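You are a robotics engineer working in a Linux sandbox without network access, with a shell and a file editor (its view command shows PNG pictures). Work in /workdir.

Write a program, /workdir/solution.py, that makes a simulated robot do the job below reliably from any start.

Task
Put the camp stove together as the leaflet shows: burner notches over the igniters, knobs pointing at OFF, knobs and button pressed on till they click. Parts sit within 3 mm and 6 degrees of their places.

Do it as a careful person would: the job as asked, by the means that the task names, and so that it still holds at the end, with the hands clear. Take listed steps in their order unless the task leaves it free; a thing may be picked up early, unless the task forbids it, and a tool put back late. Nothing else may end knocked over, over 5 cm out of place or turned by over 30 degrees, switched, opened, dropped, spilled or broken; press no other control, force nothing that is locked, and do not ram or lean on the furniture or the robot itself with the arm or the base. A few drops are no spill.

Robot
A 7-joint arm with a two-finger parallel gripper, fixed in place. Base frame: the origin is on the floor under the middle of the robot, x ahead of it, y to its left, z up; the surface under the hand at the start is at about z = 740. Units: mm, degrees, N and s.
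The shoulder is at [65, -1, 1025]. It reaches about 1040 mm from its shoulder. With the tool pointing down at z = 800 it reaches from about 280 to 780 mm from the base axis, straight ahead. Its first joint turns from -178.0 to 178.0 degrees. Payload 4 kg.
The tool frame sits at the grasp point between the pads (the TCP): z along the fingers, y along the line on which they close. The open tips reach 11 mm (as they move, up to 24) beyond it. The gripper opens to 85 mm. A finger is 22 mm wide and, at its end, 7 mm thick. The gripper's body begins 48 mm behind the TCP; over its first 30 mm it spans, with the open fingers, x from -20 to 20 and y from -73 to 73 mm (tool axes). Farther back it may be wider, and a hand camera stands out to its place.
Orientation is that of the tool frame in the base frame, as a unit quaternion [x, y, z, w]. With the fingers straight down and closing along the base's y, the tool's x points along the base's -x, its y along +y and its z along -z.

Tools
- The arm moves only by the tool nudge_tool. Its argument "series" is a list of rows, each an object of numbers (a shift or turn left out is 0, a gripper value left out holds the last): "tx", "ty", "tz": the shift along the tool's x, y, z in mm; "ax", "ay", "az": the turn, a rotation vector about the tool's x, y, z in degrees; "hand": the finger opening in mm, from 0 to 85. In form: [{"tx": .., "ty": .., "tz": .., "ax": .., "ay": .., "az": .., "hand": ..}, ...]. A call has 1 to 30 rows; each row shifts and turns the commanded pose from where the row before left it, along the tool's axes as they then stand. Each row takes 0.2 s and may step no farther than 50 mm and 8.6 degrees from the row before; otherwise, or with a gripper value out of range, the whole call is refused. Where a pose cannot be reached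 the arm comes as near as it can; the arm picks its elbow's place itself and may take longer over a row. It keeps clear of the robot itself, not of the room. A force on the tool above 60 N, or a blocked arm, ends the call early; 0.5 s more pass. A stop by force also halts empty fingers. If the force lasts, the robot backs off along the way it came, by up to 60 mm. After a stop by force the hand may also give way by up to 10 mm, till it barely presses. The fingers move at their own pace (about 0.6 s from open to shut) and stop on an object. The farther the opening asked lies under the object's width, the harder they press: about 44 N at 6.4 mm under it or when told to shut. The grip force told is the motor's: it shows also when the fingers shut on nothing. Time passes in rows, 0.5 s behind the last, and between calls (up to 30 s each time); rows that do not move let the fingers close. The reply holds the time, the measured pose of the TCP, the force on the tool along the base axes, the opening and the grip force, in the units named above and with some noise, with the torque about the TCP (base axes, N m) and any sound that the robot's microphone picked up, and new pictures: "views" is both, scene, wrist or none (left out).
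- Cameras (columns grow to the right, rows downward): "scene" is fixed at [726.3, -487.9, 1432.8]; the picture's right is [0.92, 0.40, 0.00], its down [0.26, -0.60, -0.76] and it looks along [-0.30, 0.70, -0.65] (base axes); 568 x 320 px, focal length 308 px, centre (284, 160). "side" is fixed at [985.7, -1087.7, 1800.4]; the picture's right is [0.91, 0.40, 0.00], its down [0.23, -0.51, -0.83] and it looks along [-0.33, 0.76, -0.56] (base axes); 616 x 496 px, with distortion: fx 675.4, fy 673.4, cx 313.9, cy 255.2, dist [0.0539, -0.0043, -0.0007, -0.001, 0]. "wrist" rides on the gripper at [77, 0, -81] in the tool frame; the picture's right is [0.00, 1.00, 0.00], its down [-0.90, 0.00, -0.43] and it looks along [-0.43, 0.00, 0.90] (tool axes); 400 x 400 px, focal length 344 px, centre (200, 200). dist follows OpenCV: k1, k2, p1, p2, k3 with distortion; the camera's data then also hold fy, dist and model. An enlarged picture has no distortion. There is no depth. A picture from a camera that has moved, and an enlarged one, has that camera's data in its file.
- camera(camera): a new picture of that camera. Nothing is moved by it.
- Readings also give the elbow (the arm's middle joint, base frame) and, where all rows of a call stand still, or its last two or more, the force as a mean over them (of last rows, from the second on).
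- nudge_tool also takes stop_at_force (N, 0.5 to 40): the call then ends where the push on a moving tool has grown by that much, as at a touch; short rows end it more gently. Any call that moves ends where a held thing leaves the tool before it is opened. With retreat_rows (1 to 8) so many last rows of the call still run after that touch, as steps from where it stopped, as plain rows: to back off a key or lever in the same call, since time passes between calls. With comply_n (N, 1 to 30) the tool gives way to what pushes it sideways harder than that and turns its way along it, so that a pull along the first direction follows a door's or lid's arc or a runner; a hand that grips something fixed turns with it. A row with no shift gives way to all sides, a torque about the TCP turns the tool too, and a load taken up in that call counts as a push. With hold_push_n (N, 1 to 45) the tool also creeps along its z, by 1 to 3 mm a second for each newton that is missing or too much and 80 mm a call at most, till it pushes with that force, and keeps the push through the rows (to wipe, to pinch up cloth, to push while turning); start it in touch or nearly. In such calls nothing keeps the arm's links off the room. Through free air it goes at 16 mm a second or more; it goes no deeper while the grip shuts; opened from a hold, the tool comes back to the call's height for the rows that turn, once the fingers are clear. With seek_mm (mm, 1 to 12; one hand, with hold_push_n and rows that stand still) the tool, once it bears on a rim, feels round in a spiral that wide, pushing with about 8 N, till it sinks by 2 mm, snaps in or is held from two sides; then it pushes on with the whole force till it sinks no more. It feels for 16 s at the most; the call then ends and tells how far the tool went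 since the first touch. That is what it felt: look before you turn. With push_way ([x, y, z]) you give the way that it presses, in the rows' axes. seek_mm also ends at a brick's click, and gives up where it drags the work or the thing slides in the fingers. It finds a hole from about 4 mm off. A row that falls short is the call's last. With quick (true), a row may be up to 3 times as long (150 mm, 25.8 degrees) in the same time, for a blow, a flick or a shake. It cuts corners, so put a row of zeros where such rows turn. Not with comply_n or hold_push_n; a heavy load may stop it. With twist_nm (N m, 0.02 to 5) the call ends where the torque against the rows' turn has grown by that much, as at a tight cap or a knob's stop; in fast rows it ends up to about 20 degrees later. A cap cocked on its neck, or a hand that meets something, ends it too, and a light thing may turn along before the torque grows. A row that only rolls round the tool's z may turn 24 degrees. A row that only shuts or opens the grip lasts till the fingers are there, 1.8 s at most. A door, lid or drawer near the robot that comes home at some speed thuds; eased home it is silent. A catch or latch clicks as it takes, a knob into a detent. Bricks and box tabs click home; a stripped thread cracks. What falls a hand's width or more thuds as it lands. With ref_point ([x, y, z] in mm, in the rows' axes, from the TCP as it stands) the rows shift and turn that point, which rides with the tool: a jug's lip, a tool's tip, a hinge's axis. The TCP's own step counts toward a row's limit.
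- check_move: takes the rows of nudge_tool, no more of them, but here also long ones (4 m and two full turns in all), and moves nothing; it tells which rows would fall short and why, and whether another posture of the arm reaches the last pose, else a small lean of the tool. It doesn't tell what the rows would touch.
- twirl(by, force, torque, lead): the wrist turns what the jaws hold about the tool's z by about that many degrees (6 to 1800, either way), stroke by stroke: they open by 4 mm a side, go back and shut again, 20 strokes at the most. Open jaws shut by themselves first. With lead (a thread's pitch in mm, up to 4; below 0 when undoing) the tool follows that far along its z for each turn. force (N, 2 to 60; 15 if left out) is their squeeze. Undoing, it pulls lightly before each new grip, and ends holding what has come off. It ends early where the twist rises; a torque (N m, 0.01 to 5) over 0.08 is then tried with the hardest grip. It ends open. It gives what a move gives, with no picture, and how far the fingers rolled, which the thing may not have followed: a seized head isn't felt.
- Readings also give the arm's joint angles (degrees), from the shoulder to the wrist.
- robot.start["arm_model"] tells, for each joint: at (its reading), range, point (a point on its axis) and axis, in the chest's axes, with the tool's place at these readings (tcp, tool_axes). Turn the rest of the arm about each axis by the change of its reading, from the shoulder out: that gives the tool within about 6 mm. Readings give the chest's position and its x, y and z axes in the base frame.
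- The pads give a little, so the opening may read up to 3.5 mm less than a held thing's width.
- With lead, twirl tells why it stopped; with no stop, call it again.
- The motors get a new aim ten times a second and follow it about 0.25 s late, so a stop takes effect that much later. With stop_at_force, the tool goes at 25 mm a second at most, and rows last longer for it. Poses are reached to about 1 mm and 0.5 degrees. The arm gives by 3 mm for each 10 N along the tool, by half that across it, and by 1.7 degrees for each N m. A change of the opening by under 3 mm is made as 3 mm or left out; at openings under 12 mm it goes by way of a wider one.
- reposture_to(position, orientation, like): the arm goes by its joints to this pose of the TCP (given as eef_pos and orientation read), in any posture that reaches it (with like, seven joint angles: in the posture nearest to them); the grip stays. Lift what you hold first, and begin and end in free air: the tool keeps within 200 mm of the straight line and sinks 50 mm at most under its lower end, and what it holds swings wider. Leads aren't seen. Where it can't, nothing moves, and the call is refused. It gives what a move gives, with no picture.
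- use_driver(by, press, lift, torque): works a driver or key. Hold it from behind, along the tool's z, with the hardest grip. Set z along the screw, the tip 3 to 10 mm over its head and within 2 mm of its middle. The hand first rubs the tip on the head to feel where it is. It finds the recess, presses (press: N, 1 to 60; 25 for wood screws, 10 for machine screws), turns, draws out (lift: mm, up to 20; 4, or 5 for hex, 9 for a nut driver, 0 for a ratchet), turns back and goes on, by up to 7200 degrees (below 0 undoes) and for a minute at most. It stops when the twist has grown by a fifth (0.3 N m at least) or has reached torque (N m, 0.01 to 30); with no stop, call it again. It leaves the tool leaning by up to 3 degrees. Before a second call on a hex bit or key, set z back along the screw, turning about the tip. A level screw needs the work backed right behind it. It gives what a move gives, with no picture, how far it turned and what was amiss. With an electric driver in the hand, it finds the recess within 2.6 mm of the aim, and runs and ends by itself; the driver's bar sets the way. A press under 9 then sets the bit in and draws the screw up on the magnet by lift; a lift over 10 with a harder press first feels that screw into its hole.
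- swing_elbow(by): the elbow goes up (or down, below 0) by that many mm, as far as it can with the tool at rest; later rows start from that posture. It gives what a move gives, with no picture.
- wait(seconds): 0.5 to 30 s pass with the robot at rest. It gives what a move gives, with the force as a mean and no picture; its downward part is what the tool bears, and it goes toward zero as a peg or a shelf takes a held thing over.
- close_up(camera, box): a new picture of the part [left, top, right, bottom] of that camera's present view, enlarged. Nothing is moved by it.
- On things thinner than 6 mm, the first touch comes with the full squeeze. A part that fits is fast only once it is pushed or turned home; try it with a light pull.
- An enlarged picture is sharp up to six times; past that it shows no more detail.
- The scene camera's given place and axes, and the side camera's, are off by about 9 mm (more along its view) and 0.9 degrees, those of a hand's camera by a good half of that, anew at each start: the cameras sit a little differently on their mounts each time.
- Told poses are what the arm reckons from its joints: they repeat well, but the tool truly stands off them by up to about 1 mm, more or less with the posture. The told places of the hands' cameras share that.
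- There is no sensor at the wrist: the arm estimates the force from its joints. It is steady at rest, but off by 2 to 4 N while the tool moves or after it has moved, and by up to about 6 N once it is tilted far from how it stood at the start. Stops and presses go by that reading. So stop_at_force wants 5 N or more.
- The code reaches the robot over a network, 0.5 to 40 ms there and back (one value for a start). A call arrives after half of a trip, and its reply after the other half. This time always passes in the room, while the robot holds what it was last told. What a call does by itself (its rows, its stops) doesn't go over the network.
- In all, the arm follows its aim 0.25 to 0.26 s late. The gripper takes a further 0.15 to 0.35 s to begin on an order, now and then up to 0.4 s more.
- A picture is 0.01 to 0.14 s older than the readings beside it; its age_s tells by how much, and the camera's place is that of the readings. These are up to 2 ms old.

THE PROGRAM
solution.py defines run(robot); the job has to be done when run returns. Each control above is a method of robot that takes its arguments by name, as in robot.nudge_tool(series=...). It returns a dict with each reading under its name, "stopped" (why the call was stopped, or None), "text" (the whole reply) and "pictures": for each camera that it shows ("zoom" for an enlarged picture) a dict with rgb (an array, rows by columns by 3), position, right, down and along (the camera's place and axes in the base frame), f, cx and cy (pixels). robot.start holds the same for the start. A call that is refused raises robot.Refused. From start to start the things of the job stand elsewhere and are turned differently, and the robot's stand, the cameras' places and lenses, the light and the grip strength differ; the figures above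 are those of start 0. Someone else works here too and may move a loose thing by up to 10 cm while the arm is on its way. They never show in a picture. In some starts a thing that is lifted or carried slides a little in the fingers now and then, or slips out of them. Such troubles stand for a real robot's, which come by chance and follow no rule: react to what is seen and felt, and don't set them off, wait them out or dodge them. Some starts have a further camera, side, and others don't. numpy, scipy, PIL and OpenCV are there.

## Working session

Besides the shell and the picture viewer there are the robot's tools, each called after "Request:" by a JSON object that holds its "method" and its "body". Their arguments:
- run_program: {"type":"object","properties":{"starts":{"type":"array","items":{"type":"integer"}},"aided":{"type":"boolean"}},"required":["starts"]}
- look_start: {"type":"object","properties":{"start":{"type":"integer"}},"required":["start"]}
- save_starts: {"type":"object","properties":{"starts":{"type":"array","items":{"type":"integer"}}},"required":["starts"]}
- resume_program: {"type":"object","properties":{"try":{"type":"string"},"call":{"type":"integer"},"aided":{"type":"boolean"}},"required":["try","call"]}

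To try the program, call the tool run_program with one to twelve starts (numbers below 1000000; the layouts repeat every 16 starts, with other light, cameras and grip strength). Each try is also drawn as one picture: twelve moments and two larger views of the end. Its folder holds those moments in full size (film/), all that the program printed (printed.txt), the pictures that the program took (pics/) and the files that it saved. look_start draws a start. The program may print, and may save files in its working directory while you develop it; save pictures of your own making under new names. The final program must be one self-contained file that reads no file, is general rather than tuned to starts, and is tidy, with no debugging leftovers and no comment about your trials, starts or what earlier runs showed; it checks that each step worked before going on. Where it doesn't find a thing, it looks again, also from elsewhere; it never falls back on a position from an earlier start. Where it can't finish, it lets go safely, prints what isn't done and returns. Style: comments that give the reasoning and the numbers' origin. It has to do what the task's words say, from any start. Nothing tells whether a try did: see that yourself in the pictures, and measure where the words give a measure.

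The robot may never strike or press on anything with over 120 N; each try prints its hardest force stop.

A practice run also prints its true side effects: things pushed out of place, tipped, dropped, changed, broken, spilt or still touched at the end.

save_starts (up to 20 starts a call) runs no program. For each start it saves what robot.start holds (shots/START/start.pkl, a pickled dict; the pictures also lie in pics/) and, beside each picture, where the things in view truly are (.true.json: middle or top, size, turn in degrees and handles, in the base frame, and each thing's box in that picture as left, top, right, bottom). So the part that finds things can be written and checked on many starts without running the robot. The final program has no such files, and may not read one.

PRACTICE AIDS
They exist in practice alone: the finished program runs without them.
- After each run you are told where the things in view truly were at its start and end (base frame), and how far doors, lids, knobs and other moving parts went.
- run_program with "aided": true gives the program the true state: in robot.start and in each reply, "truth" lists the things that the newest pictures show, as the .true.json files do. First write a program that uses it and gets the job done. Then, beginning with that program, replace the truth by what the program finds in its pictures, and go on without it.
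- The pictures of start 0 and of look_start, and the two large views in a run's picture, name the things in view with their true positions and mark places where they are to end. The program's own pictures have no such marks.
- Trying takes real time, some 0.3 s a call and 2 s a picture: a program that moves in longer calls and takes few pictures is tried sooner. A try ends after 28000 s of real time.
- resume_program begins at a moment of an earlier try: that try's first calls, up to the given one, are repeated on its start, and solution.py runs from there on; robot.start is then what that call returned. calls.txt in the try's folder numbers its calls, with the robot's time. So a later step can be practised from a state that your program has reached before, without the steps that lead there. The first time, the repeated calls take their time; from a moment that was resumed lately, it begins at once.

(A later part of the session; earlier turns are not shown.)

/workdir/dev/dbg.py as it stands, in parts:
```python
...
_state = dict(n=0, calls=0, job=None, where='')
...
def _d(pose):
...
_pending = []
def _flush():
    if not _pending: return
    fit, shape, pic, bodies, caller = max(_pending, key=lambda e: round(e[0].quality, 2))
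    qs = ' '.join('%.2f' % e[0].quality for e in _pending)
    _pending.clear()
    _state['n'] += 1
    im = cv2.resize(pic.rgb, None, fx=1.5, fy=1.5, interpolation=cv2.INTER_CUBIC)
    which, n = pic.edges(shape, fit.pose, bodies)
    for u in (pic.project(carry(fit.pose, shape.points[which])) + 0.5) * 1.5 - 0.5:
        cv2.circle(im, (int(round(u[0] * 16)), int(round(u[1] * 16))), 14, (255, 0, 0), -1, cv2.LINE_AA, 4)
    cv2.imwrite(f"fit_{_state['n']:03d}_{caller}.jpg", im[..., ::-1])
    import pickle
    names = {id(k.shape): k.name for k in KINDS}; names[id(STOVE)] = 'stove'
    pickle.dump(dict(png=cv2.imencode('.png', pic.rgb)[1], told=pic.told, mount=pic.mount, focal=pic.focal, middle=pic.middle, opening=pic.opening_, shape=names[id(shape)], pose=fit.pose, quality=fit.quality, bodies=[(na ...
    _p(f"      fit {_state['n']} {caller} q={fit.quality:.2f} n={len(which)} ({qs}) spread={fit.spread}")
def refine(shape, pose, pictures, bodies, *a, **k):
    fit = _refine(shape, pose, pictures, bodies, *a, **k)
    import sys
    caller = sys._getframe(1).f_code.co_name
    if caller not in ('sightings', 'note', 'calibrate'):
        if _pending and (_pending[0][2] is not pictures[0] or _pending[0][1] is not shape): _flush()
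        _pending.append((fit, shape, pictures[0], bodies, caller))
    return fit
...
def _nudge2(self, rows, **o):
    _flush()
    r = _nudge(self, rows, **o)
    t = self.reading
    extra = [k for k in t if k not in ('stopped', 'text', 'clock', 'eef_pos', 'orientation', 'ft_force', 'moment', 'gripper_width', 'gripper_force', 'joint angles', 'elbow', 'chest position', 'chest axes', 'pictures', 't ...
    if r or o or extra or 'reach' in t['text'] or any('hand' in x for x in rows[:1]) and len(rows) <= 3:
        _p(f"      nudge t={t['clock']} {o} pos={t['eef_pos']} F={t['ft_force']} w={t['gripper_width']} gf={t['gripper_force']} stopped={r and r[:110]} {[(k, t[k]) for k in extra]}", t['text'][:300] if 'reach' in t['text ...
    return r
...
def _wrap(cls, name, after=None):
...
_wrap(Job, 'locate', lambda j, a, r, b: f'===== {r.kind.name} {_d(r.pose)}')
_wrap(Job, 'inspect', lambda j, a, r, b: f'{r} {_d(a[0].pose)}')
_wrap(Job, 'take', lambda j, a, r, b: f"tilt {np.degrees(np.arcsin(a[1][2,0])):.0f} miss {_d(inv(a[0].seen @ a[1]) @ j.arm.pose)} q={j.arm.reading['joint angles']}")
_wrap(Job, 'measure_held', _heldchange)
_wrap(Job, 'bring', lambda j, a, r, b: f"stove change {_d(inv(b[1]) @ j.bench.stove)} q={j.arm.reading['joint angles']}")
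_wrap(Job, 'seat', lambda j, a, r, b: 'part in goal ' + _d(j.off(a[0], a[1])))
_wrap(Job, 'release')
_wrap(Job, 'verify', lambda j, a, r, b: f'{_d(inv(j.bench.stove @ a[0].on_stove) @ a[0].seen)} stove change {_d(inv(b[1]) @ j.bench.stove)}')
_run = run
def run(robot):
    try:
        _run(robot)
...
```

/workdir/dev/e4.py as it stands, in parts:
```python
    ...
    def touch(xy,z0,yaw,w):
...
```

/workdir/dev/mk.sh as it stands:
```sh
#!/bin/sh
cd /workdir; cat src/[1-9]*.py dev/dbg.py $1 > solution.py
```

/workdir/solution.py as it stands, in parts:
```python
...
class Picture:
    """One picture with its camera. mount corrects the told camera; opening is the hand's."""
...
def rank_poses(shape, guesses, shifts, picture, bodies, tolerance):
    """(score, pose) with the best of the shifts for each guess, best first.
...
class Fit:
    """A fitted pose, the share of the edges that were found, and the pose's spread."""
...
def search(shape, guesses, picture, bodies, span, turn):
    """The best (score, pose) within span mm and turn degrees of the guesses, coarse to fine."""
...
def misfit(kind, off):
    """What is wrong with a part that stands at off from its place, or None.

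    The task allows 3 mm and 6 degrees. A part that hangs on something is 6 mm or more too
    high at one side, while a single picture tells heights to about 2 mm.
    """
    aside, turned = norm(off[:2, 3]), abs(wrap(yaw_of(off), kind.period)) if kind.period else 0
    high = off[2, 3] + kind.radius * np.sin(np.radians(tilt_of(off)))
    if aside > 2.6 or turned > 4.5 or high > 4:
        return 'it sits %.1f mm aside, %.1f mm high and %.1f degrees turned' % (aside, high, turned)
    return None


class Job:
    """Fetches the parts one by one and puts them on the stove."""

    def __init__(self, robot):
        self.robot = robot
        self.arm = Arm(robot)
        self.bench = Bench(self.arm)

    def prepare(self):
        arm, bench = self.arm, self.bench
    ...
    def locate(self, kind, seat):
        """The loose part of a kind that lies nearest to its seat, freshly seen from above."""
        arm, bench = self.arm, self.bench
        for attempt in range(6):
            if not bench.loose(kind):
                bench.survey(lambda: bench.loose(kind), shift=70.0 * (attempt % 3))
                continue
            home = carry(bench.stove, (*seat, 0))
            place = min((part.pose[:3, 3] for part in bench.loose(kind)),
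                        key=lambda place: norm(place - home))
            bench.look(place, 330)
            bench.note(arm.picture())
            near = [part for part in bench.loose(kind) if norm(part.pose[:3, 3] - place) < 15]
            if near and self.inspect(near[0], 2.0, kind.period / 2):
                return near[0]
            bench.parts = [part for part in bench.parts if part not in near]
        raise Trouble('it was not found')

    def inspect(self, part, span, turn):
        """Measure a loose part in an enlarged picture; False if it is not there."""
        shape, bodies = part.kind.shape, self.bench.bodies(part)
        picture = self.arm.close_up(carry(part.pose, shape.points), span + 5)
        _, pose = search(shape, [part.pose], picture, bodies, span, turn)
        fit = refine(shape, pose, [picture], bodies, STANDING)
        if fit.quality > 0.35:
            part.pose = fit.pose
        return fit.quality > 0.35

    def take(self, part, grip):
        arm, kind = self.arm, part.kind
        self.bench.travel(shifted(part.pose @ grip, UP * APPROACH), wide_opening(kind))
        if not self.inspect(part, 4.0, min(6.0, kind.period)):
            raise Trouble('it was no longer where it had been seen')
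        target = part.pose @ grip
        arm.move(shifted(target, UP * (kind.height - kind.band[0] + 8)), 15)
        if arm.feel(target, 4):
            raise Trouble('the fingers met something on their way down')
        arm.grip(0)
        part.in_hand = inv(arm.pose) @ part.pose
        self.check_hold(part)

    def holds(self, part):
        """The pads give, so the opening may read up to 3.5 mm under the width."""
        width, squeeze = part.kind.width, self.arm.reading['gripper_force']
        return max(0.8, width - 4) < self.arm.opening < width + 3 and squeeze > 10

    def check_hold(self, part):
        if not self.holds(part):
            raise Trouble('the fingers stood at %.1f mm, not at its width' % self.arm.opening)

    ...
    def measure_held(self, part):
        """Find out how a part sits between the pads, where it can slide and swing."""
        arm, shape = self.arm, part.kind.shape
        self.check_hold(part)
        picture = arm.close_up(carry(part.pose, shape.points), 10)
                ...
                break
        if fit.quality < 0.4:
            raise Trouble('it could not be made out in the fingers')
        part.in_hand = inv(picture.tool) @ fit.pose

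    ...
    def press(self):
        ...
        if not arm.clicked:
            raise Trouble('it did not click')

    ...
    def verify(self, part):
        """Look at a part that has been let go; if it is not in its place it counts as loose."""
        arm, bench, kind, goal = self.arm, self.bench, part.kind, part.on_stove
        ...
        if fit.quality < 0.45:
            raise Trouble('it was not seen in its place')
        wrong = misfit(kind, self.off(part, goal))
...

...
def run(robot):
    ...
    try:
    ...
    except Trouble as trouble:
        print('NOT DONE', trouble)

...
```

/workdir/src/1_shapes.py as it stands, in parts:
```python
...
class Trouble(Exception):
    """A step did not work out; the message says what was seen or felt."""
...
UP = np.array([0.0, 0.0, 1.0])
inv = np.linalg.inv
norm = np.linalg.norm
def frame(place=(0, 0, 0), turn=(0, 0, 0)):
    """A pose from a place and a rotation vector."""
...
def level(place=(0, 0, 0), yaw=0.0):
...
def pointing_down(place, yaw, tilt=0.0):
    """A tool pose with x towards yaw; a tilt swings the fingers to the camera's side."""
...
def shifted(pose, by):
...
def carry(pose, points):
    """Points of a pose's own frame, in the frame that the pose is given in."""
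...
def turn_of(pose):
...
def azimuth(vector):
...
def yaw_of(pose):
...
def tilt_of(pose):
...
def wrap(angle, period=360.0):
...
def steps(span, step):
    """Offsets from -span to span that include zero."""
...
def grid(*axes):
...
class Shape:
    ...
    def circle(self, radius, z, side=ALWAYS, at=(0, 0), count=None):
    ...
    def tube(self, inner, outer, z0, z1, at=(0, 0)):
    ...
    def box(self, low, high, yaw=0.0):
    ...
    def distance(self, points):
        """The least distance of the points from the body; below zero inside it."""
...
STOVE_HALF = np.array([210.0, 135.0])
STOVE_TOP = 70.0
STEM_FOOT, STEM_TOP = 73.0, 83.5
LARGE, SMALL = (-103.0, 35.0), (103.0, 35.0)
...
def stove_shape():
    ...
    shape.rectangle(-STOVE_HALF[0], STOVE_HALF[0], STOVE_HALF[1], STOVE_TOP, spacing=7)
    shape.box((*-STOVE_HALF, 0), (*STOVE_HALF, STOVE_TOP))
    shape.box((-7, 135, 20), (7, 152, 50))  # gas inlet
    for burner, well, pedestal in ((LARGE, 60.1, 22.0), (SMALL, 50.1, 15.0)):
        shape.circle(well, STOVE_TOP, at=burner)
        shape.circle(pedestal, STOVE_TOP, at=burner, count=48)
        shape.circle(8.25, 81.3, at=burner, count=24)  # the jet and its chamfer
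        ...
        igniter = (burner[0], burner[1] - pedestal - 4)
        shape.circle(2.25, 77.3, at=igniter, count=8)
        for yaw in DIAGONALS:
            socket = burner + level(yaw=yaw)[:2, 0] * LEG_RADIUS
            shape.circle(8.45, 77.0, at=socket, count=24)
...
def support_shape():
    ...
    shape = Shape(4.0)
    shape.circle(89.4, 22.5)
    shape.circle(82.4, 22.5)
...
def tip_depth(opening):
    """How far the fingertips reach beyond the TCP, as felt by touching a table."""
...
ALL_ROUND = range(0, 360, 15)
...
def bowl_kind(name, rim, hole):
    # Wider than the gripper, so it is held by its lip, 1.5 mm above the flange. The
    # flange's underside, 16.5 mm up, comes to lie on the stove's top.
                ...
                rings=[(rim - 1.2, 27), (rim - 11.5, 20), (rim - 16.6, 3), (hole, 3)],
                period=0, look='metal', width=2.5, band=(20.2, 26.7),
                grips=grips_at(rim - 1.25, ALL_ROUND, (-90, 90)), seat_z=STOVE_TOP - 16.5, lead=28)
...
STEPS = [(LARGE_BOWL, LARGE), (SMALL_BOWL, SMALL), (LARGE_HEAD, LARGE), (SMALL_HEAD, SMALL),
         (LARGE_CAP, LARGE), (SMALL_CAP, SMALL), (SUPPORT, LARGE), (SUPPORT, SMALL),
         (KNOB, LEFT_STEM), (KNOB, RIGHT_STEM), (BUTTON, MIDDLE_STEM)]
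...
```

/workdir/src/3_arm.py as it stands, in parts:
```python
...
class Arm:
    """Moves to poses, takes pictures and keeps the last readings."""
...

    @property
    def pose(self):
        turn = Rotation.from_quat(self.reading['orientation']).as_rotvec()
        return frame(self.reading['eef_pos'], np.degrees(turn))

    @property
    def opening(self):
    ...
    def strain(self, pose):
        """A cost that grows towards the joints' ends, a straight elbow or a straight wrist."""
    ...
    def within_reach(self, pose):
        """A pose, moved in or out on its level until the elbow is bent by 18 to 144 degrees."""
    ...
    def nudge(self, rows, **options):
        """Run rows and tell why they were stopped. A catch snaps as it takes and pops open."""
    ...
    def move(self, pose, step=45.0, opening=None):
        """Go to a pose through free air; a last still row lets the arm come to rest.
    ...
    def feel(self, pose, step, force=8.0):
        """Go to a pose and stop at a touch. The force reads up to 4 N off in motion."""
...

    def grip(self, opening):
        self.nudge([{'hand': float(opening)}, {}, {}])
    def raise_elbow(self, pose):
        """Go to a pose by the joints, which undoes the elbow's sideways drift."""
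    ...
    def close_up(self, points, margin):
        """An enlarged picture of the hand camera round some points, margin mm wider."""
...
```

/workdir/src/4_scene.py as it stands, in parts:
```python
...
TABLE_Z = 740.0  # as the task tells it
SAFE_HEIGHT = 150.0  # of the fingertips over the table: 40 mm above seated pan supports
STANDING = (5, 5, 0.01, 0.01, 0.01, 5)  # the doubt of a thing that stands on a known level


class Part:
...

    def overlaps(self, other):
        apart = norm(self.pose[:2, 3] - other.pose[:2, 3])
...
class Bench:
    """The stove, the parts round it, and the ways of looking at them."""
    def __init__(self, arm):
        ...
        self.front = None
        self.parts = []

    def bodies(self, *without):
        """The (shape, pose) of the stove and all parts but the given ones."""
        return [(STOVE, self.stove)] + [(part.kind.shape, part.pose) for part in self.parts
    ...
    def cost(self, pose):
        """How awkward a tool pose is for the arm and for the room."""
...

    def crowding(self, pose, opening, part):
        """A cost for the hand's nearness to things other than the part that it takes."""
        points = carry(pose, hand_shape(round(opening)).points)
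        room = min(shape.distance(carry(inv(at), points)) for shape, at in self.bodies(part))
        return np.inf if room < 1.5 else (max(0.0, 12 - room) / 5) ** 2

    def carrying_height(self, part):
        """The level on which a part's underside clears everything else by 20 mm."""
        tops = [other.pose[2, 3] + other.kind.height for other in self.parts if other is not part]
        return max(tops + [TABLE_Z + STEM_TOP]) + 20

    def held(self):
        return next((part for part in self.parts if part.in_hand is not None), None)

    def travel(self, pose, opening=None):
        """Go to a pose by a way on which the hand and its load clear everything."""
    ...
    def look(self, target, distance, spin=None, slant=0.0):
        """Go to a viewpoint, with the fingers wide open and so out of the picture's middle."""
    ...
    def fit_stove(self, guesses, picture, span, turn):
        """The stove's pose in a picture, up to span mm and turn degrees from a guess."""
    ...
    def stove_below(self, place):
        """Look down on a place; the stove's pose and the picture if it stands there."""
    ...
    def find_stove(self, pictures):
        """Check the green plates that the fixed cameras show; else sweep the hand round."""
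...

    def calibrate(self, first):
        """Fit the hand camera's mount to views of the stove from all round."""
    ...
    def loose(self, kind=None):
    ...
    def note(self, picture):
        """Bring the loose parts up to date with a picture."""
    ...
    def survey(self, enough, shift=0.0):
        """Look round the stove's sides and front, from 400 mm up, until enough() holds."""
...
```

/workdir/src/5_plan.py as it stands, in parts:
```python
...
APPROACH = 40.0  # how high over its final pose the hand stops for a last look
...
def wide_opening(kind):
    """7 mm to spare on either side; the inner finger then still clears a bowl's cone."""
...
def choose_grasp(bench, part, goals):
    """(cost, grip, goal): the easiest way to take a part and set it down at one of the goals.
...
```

```bash
cd /workdir; cp -r src /tmp/src_013; python3 - <<'EOF'
p='src/1_shapes.py'; s=open(p).read()
s=s.replace("""    shape.box((*-STOVE_HALF, 0), (*STOVE_HALF, STOVE_TOP))
    shape.box((-7, 135, 20), (7, 152, 50))  # gas inlet
    for burner, well, pedestal in ((LARGE, 60.1, 22.0), (SMALL, 50.1, 15.0)):
        shape.circle(well, STOVE_TOP, at=burner)
""","""    shape.box((*-STOVE_HALF, 0), (*STOVE_HALF, WELL_FLOOR))
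    shape.box((-7, 135, 20), (7, 152, 50))  # gas inlet
    # The top leaves a square free round each burner, which a tube narrows to the well.
    for x0, y0, x1, y1 in ((-210, -135, 210, -25), (-210, 95, 210, 135), (-210, -26, -163, 96),
                           (-43, -26, 43, 96), (163, -26, 210, 96)):
        shape.box((x0, y0, 0), (x1, y1, STOVE_TOP))
    for burner, well, pedestal in ((LARGE, 60.1, 22.0), (SMALL, 50.1, 15.0)):
        shape.tube(well, 88, 0, STOVE_TOP, burner)
        shape.tube(0, pedestal, 0, STOVE_TOP, burner)
        shape.circle(well, STOVE_TOP, at=burner)
""").replace("STOVE_TOP = 70.0\n","STOVE_TOP, WELL_FLOOR = 70.0, 50.0\n")
s=s.replace("shape.circle(89.4, 22.5)","shape.circle(89.4, 22.0)")
s=s.replace("band=(20.2, 26.7)","band=(19.3, 26.7)").replace("held by its lip, 1.5 mm above the flange. The","held by its lip, right down to the flange. The")
s=s.replace("""        shape.circle(2.25, 77.3, at=igniter, count=8)
""","""        shape.circle(2.25, 77.3, at=igniter, count=8)
        shape.tube(0, 2.25, 0, 77.3, igniter)
""")
open(p,'w').write(s)

p='src/4_scene.py'; s=open(p).read()
s=s.replace("""STANDING = (5, 5, 0.01, 0.01, 0.01, 5)  # the doubt of a thing that stands on a known level
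""","""STANDING = (5, 5, 0.01, 0.01, 0.01, 5)  # the doubt of a thing that stands on a known level
FREE = (5, 5, 3, 4, 4, 5)  # and of one that may be raised or tilted
""")
s=s.replace("""    def overlaps(self, other):""","""    @property
    def standing(self):
        \"\"\"Whether it stands upright on the table.\"\"\"
        return abs(self.pose[2, 3] - TABLE_Z) < 0.5 and tilt_of(self.pose) < 0.5

    def overlaps(self, other):""")
s=s.replace("""        self.parts = []

""","""        self.parts = []
        self.spots = []  # (place, radius) of the bits of table on which parts have stood

""",1)
s=s.replace("""        room = min(shape.distance(carry(inv(at), points)) for shape, at in self.bodies(part))
        return np.inf if room < 1.5 else (max(0.0, 12 - room) / 5) ** 2
""","""        room = min(shape.distance(carry(inv(at), points)) for shape, at in self.bodies(part))
        return np.inf if room < 1.5 else (max(0.0, 12 - room) / 5) ** 2

    def free_spots(self, part):
        \"\"\"Places where a part at least as large has stood and nothing else is near now.\"\"\"
        bodies = self.bodies(part)
        return [place for place, radius in self.spots if radius >= part.kind.radius
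                and all(shape.distance(carry(inv(at), [place + 5 * UP])) > part.kind.radius + 8
                        for shape, at in bodies)]
""")
s=s.replace("""    def calibrate(self, first):""","""    def track_stove(self):
        \"\"\"Measure the stove from where the hand is; if it has moved, find it from above.\"\"\"
        fit = self.fit_stove([self.stove], self.arm.picture(), 4, 0)
        if fit.quality > 0.45:
            self.stove = fit.pose
            return
        found = self.stove_below(self.stove[:3, 3])
        if found:
            self.front = found[0] @ inv(self.stove) @ self.front
            self.stove = found[0]
        raise Trouble('the stove was not where it had been seen')

    def calibrate(self, first):""")
open(p,'w').write(s)

p='src/5_plan.py'; s=open(p).read()
s+='''

def choose_goal(bench, part, goals):
    """The goal that the hand reaches most easily with a part as it now holds it, or None."""
    options = []
    for goal in goals:
        put = goal @ inv(part.in_hand)
        turn = norm(turn_of(inv(bench.arm.pose) @ put))
        options.append((bench.cost(put) + bench.arm.strain(shifted(put, UP * APPROACH))
                        + turn / 100 + norm(goal[:2, 3] - part.pose[:2, 3]) / 300, put, goal))
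    best = (np.inf, None)
    for total, put, goal in sorted(options, key=lambda option: option[0]):
        if total >= best[0]:
            break
        total += bench.crowding(put, part.kind.width + 8, part)
        best = min(best, (total, goal), key=lambda option: option[0])
    return best[1]
'''
open(p,'w').write(s)
EOF
cat > src/6_job.py <<'EOF'


# ----------------------------------------------------------------------------- the job

TRIES = 8


def misfit(kind, off):
    """What is wrong with a part that stands at off from its place, or None.

    The task allows 3 mm and 6 degrees. A part that hangs on something is 6 mm or more too
    high at one side, while a single picture tells heights to about 2 mm.
    """
    aside, turned = norm(off[:2, 3]), abs(wrap(yaw_of(off), kind.period)) if kind.period else 0
    high = off[2, 3] + kind.radius * np.sin(np.radians(tilt_of(off)))
    if aside > 2.6 or turned > 4.5 or high > 4.5:
        return 'it sat %.1f mm aside, %.1f mm high and %.1f degrees turned' % (aside, high, turned)
    return None


class Job:
    """Fetches the parts one by one and puts them on the stove."""

    def __init__(self, robot):
        self.arm = Arm(robot)
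        self.bench = Bench(self.arm)

    def prepare(self):
        arm, bench = self.arm, self.bench
        outward = azimuth(arm.pose[:3, 3] - arm.shoulder)
        arm.raise_elbow(pointing_down(arm.pose[:3, 3], outward + 90))
        pictures = [Picture(data) for data in arm.robot.start['pictures'].values()]
        bench.calibrate(bench.find_stove(pictures))
        bench.survey(lambda: False)

    # ---- finding a part

    def locate(self, kind, seat):
        """The loose part of a kind that lies nearest to its seat, freshly seen from above."""
        arm, bench = self.arm, self.bench
        for attempt in range(6):
            if not bench.loose(kind):
                bench.survey(lambda: bench.loose(kind), shift=70.0 * (attempt % 3))
                continue
            home = carry(bench.stove, (*seat, 0))
            part = min(bench.loose(kind), key=lambda part: norm(part.pose[:3, 3] - home))
            place = part.pose[:3, 3]
            if not part.standing:
                if self.triangulate(part):
                    return part
                bench.parts.remove(part)
            bench.look(place, 330)
            bench.note(arm.picture())
            near = [part for part in bench.loose(kind) if norm(part.pose[:3, 3] - place) < 15]
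            if near and self.inspect(near[0], kind.period / 2):
                return near[0]
            bench.parts = [part for part in bench.parts if part not in near]
        raise Trouble('it was not found')

    def inspect(self, part, turn):
        """Measure a loose part in an enlarged picture; False if it is not there.

        Its height and tilt are known better than one picture tells them and are kept. They
        are set free only to judge the match, which a slight error of scale would spoil.
        """
        shape, bodies = part.kind.shape, self.bench.bodies(part)
        picture = self.arm.close_up(carry(part.pose, shape.points), 9)
        best = Fit(part.pose)
        for span in (4, 16):
            _, pose = search(shape, [part.pose], picture, bodies, span, turn)
            fit = refine(shape, pose, [picture], bodies, STANDING)
            fit.quality = refine(shape, fit.pose, [picture], bodies, FREE, (0.6, 0.35)).quality
            best = max(best, fit, key=lambda fit: fit.quality)
            if best.quality > 0.7:
                break
        if best.quality > 0.5:
            part.pose = best.pose
        return best.quality > 0.5

    def triangulate(self, part):
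        """Measure a part that may be raised or tilted from two sides; False if it is not there."""
        arm, bench, kind = self.arm, self.bench, part.kind
        bodies, pictures = bench.bodies(part), []
        for spin in (-70, 70):
            bench.look(part.pose[:3, 3], 220 + kind.radius, spin, slant=20)
            pictures.append(arm.close_up(carry(part.pose, kind.shape.points), 14))
        fits = [refine(kind.shape, pose, pictures, bodies, FREE, (4, 2, 1.2, 0.8, 0.5, 0.5))
                for pose in [part.pose] + [search(kind.shape, [part.pose], picture, bodies, 10,
                                                  min(15, kind.period))[1] for picture in pictures]]
        fit = max(fits, key=lambda fit: fit.quality)
        if fit.quality > 0.4:
            part.pose = fit.pose
        return fit.quality > 0.4

    # ---- taking it

    def take(self, part, goals):
        """Grip a part so that it can be set down at one of the goals."""
        arm, bench, kind = self.arm, self.bench, part.kind
        _, grip, _ = choose_grasp(bench, part, goals)
        if grip is None:
            raise Trouble('the hand could not get at it')
        planned = part.pose @ grip
        bench.travel(shifted(planned, UP * APPROACH), wide_opening(kind))
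        # Someone may have moved it while the hand was on its way.
        there = self.inspect(part, min(6.0, kind.period))
        target = part.pose @ grip
        if not there or norm(target[:3, 3] - planned[:3, 3]) > 6:
            raise Trouble('it was no longer where it had been seen')
        if part.standing:
            bench.spots.append((part.pose[:3, 3], kind.radius))
        arm.move(shifted(target, UP * (kind.height - kind.band[0] + 8)), 15)
        if arm.feel(target, 4):
            raise Trouble('the fingers met something on their way down')
        arm.grip(0)
        part.in_hand = inv(arm.pose) @ part.pose
        self.check_hold(part)

    def holds(self, part):
        """The pads give, so the opening may read up to 3.5 mm under the width."""
        width, squeeze = part.kind.width, self.arm.reading['gripper_force']
        return max(0.8, width - 4) < self.arm.opening < width + 4 and squeeze > 10

    def check_hold(self, part):
        if not self.holds(part):
            raise Trouble('the fingers stood at %.1f mm, not at its width' % self.arm.opening)

    # ---- carrying it

    @staticmethod
    def pads(part):
        """The pose of the spot that the pads pinch, in a held part's frame."""
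        return inv(part.in_hand) @ frame((0, 0, tip_depth(part.kind.width) - 5))

    def measure_held(self, part):
        """Find out how a part sits between the pads, where it can slide, swing and sag."""
        arm, kind, shape, pads = self.arm, part.kind, part.kind.shape, self.pads(part)
        self.check_hold(part)
        picture = arm.close_up(carry(part.pose, shape.points), 10)
        expected = picture.tool @ part.in_hand
        best = Fit(expected)
        # Only a part that is held by a thin wall sags sideways, by up to 15 degrees.
        sags = 18 if kind.width < 4 else 0
        for slide, sag, swing in ((2, 0, 4), (3, sags, 6), (10, 0, 30), (8, sags, 14)):
            guesses = [expected @ pads @ frame(turn=turn) @ inv(pads)
                       for turn in grid(steps(sag, 2), steps(swing, 2), [0])]
            step = max(0.6, slide / 12)
            shifts = grid(steps(slide, step), [0], steps(slide, step)) @ picture.tool[:3, :3].T
            ranked = rank_poses(shape, guesses, shifts, picture, [], step)
            fits = [refine(shape, pose, [picture], [], (3, 0.8, 1.5, 2, 3, 3), windows, axes=pads)
                    for pose in [expected] + [pose for _, pose in ranked[:3]]
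                    for windows in ((2, 1.2, 0.6, 0.35, 0.35), (0.8, 0.5, 0.35, 0.35))]
            best = max([best] + fits, key=lambda fit: round(fit.quality, 2))
            if best.quality > 0.68:
                break
        if best.quality < 0.45:
            raise Trouble('it could not be made out in the fingers')
        part.in_hand = inv(picture.tool) @ best.pose

    def aim(self, part, goal, rise=0.0):
        """The tool pose that holds a part rise mm over a goal."""
        return shifted(goal @ inv(part.in_hand), UP * rise)

    def carry_over(self, part, goals, aside=(0,)):
        """Lift a part and carry it over everything to the easiest goal, which is returned."""
        arm, bench = self.arm, self.bench
        height = bench.carrying_height(part)
        if part.pose[2, 3] < height - 1:
            arm.move(arm.within_reach(shifted(arm.pose, UP * (height - part.pose[2, 3]))), 20)
        self.check_hold(part)
        goal = choose_goal(bench, part, goals)
        if goal is None:
            raise Trouble('the hand could not set it down as it held it')
        over = self.aim(part, goal, height - goal[2, 3])
        back = -level(yaw=yaw_of(over))[:3, 0]
        arm.move(min((shifted(over, back * far) for far in aside),
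                     key=lambda pose: min(bench.cost(pose), 99) // 3), 35)
        return goal

    def release(self, part):
        arm = self.arm
        part.pose, part.in_hand = part.pose, None
        arm.grip(part.kind.width + 8)
        arm.move(arm.within_reach(shifted(arm.pose, UP * APPROACH)), 12)

    def empty_hand(self):
        """Stand what the hand holds on the table, or note where it was lost."""
        arm, bench, part = self.arm, self.bench, self.bench.held()
        if part is None:
            return
        arm.nudge([{}, {}])
        if self.holds(part):
            goal = self.carry_over(part, [level(place, yaw) for place in bench.free_spots(part)
                                          for yaw in ALL_ROUND])
            arm.move(self.aim(part, goal, 25), 15)
            arm.feel(self.aim(part, goal, -12), 3)
        self.release(part)
        part.pose = level((*part.pose[:2, 3], TABLE_Z), yaw_of(part.pose))

    # ---- putting it on

    def seats(self, kind, seat):
        """All poses in which a kind of part sits rightly on its seat."""
        return [self.bench.stove @ level((*seat, kind.seat_z), yaw)
                for yaw in range(0, 360, kind.period or 15)]

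    def put_on(self, part, seat):
        """Bring a held part to its seat, feel it home and let go of it."""
        arm, bench, kind = self.arm, self.bench, part.kind
        # It stops short of the seat at first, so that the camera sees the seat past it.
        self.carry_over(part, self.seats(kind, seat), aside=(40, 20, 0))
        self.measure_held(part)
        bench.track_stove()
        goal = self.carry_over(part, self.seats(kind, seat))
        arm.move(self.aim(part, goal, kind.lead + 8), 12)
        self.measure_held(part)
        arm.clicked = False
        arm.feel(self.aim(part, goal, kind.lead + 3), 4)
        arm.feel(self.aim(part, goal, -3), 2)
        if not self.is_down(part, goal):
            arm.push(10, seek_mm=4)
            if not self.is_down(part, goal):
                raise Trouble('it did not go down on to its seat')
        # A catch takes at 10 to 22 N; the push grows in steps so that it is no harder.
        for force in (12, 17, 22, 27, 32) if kind.clicks else ():
            if not arm.clicked:
                arm.push(force)
        if kind.clicks and not arm.clicked:
            raise Trouble('it did not click')
        part.on_stove = inv(bench.stove) @ goal
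        self.release(part)

    def is_down(self, part, goal):
        """Whether a held part has come down, judged at the pads since it may hinge there."""
        self.measure_held(part)
        off, pads = inv(goal) @ part.pose, self.pads(part)[:3, 3]
        return norm(off[:2, 3]) < 3.5 and (carry(off, pads) - pads)[2] < 4.5

    def verify(self, part):
        """Look at a part that has been let go; if it is not in its place it counts as loose."""
        arm, bench, kind, goal = self.arm, self.bench, part.kind, part.on_stove
        bench.look(part.pose[:3, 3], 240 + kind.radius)
        bench.track_stove()
        home, bodies = part.pose, bench.bodies(part)
        picture = arm.close_up(carry(home, kind.shape.points), 10)
        _, pose = search(kind.shape, [home], picture, bodies, 5, min(10, kind.period))
        fit = refine(kind.shape, pose, [picture], bodies, (5, 5, 2, 1.5, 1.5, 5))
        if fit.quality > 0.5 and not misfit(kind, inv(home) @ fit.pose):
            return
        # Before it is taken off again, two more views have to bear that out.
        part.pose, part.on_stove = fit.pose if fit.quality > 0.5 else home, None
        if not self.triangulate(part):
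            raise Trouble('it was not seen in its place')
        if misfit(kind, inv(home) @ part.pose):
            raise Trouble(misfit(kind, inv(home) @ part.pose))
        part.on_stove = goal

    def install(self, kind, seat):
        """Get one part on to its seat; whatever fails, the hand is emptied and starts anew."""
        part = None
        for tried in range(1, TRIES + 1):
            try:
                self.empty_hand()
                if part is None or part.on_stove is None:
                    part = self.locate(kind, seat)
                    self.take(part, self.seats(kind, seat))
                    self.put_on(part, seat)
                return self.verify(part)
            except Trouble as trouble:
                print('%s, try %d: %s' % (kind.name, tried, trouble))
        raise Trouble('the %s could not be put on' % kind.name)


def run(robot):
    job = Job(robot)
    try:
        job.prepare()
        for kind, seat in STEPS:
            job.install(kind, seat)
    except Trouble as trouble:
        print('NOT DONE', trouble)
EOF
python3 - <<'EOF'
p='/workdir/src/3_arm.py'; s=open(p).read()
s=s.replace("""    def grip(self, opening):""","""    def push(self, force, **options):
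        \"\"\"Bear straight down with a force.\"\"\"
        self.nudge([{}] * 6, hold_push_n=force, push_way=(-self.pose[2, :3]).tolist(), **options)

    def grip(self, opening):""")
open(p,'w').write(s)
p='/workdir/dev/dbg.py'; s=open(p).read()
a=s.index("_wrap(Job, 'inspect'"); b=s.index("_run = run")
s=s[:a]+'''_wrap(Job, 'inspect', lambda j, a, r, b: f'{r} {_d(a[0].pose)}')
_wrap(Job, 'triangulate', lambda j, a, r, b: f'{r} {_d(a[0].pose)}')
_wrap(Job, 'take', lambda j, a, r, b: f"tilt {np.degrees(np.arcsin(j.arm.pose[2,0])):.0f} q={j.arm.reading['joint angles']}")
_wrap(Job, 'measure_held', _heldchange)
_wrap(Job, 'carry_over', lambda j, a, r, b: f"q={j.arm.reading['joint angles']}")
_wrap(Job, 'is_down', lambda j, a, r, b: f'{r} part in goal ' + _d(inv(a[1]) @ a[0].pose))
_wrap(Job, 'put_on', lambda j, a, r, b: f"stove change {_d(inv(b[1]) @ j.bench.stove)}")
_wrap(Job, 'release')
_wrap(Job, 'verify', lambda j, a, r, b: f'{_d(inv(a[0].pose) @ _state["last"].pose)} stove change {_d(inv(b[1]) @ j.bench.stove)}')
'''+s[b:]
s=s.replace("    _pending.clear()\n","    _pending.clear(); _state['last'] = fit\n")
open(p,'w').write(s)
EOF
sh dev/mk.sh; python3 -m pyflakes solution.py 2>/dev/null | head; python3 dev/plan.py | cut -c1-110
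```

```text
 0  3.7/  0  3.7/  0  0.4/  0  0.9/ -8  1.4/ -8  1.6/ -8  0.4/  8  0.3/  8  1.6/  0  1.5/  0  3.0/ 16 12.0
 1  3.7/  0  3.7/  0  0.4/  0  2.0/ -7  1.4/ -8  1.7/ -8  0.7/  8  0.1/  0  1.6/  0  1.7/  0  0.9/  0 11.7
 2  3.7/  0  3.7/  0  0.6/  0  0.5/ -8  1.4/ -8  1.6/ -8  1.0/ 16  0.4/ -8  1.3/  0  1.2/  0  1.1/ -8 11.5
 3  3.7/  0  3.7/  0  0.1/  0  0.6/  0  1.4/  8  1.7/  0  1.1/-16  0.5/  8  1.2/  0  1.3/  0  2.6/-16 11.1
 4  3.7/  0  4.1/  8  0.9/ -8  1.3/-16  1.4/  8  2.4/ 15  1.1/ 16  2.4/ 23  2.2/ -7  1.6/  8  2.0/ 16 9.7
 5  3.7/  0  3.7/  0  0.3/  0  1.9/  8  2.4/ -8  2.4/ -8  0.4/  0  0.1/  0  1.3/  0  1.3/  0  0.8/  0 13.0
 6  3.7/  0  3.7/  0  0.8/ -8  2.0/  0  1.4/  8  1.6/  0  0.4/  8  2.3/ 23  1.8/  0  2.3/ -8  1.2/  8 12.4
 7  3.7/  0  3.7/  0  0.8/ -8  0.7/ -8  1.7/ -8  1.9/ -8  1.0/ 16  1.1/ 16  1.7/  0  1.4/  0  3.0/ 23 11.5
 8  3.7/  0  3.7/  0  0.5/  0  0.3/  0  1.4/  8  1.6/  7  2.2/ 23  2.0/ 16  2.8/ 16  6.5/ 16  2.1/ 16 10.1
 9  3.7/  0  3.7/  0  0.4/ -8  1.0/ -8  1.4/  8  5.0/ 29  1.2/ 16  3.7/ 29  1.3/  0  1.5/  0  0.8/  0 11.2
10  3.7/  0  3.7/  0  0.7/ -8  1.0/  0  1.4/ -8  1.7/  0  0.4/  8  1.0/ 16  1.3/  0  1.4/  0  3.2/ 23 12.0
11  3.9/  0  3.7/  0  5.0/ 15  1.1/ -8  2.2/ 16  1.9/  8  4.8/ 29  0.4/  8  1.7/  7  1.5/  0  1.1/ -8 11.8
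12  3.7/  0  3.7/  0  0.1/  0  0.8/  0  1.6/ -8  1.6/  0  2.1/ 16  0.3/  8  1.3/  0  1.8/  0  1.0/ -7 13.6
13  3.7/  0  3.7/  0  1.0/ -8  1.6/  0  1.8/  8  1.7/  8  2.2/ 23  1.0/ 16  1.7/  8  1.4/  0  3.4/ 22 11.5
14  3.7/  0  3.7/  0  0.1/  0  0.5/  8  1.4/ -8  1.7/ -8  0.6/  8  0.4/  8  1.4/  0  1.4/  0  1.1/ -8 12.9
15  3.7/  0  3.9/  0  1.9/ -8  1.2/-16  2.2/ 16  2.2/ 16  1.8/ 16  3.2/ 23  1.5/  0  1.6/  8  1.9/ 16 12.4
```

```bash
cd /workdir; python3 - <<'EOF'
p='src/4_scene.py'; s=open(p).read()
s=s.replace("def crowding(self, pose, opening, part):","def crowding(self, pose, opening, part, least=1.5):").replace("if room < 1.5 else","if room < least else")
open(p,'w').write(s)
p='src/5_plan.py'; s=open(p).read()
s=s.replace("""        total += bench.crowding(put, part.kind.width + 8, part)
        best = min(best, (total, goal)""","""        # The fingertips may touch down a little before the part; the hand stops at a touch.
        total += bench.crowding(put, part.kind.width + 8, part, least=-2)
        best = min(best, (total, goal)""")
open(p,'w').write(s)
EOF
sh dev/mk.sh; cat > dev/score.py <<'EOF'
"""Summarise dev logs of the given run folders."""
import sys,re,glob
for d in sys.argv[1:]:
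    L=open(d+'/log.txt').read().split('\n')
    q=[(float(re.search(r'q=([0-9.]+)',l).group(1)),l.split()[1],l.split()[2]) for l in L if l.startswith('      fit ')]
    print(d[5:],'low:',' '.join(f'{n}:{c}:{v}' for v,n,c in q if v<0.62), '| tri',sum('triangulate t' in l for l in L),'seek',sum('seek_mm' in l for l in L))
EOF
```

```text
(no output)
```

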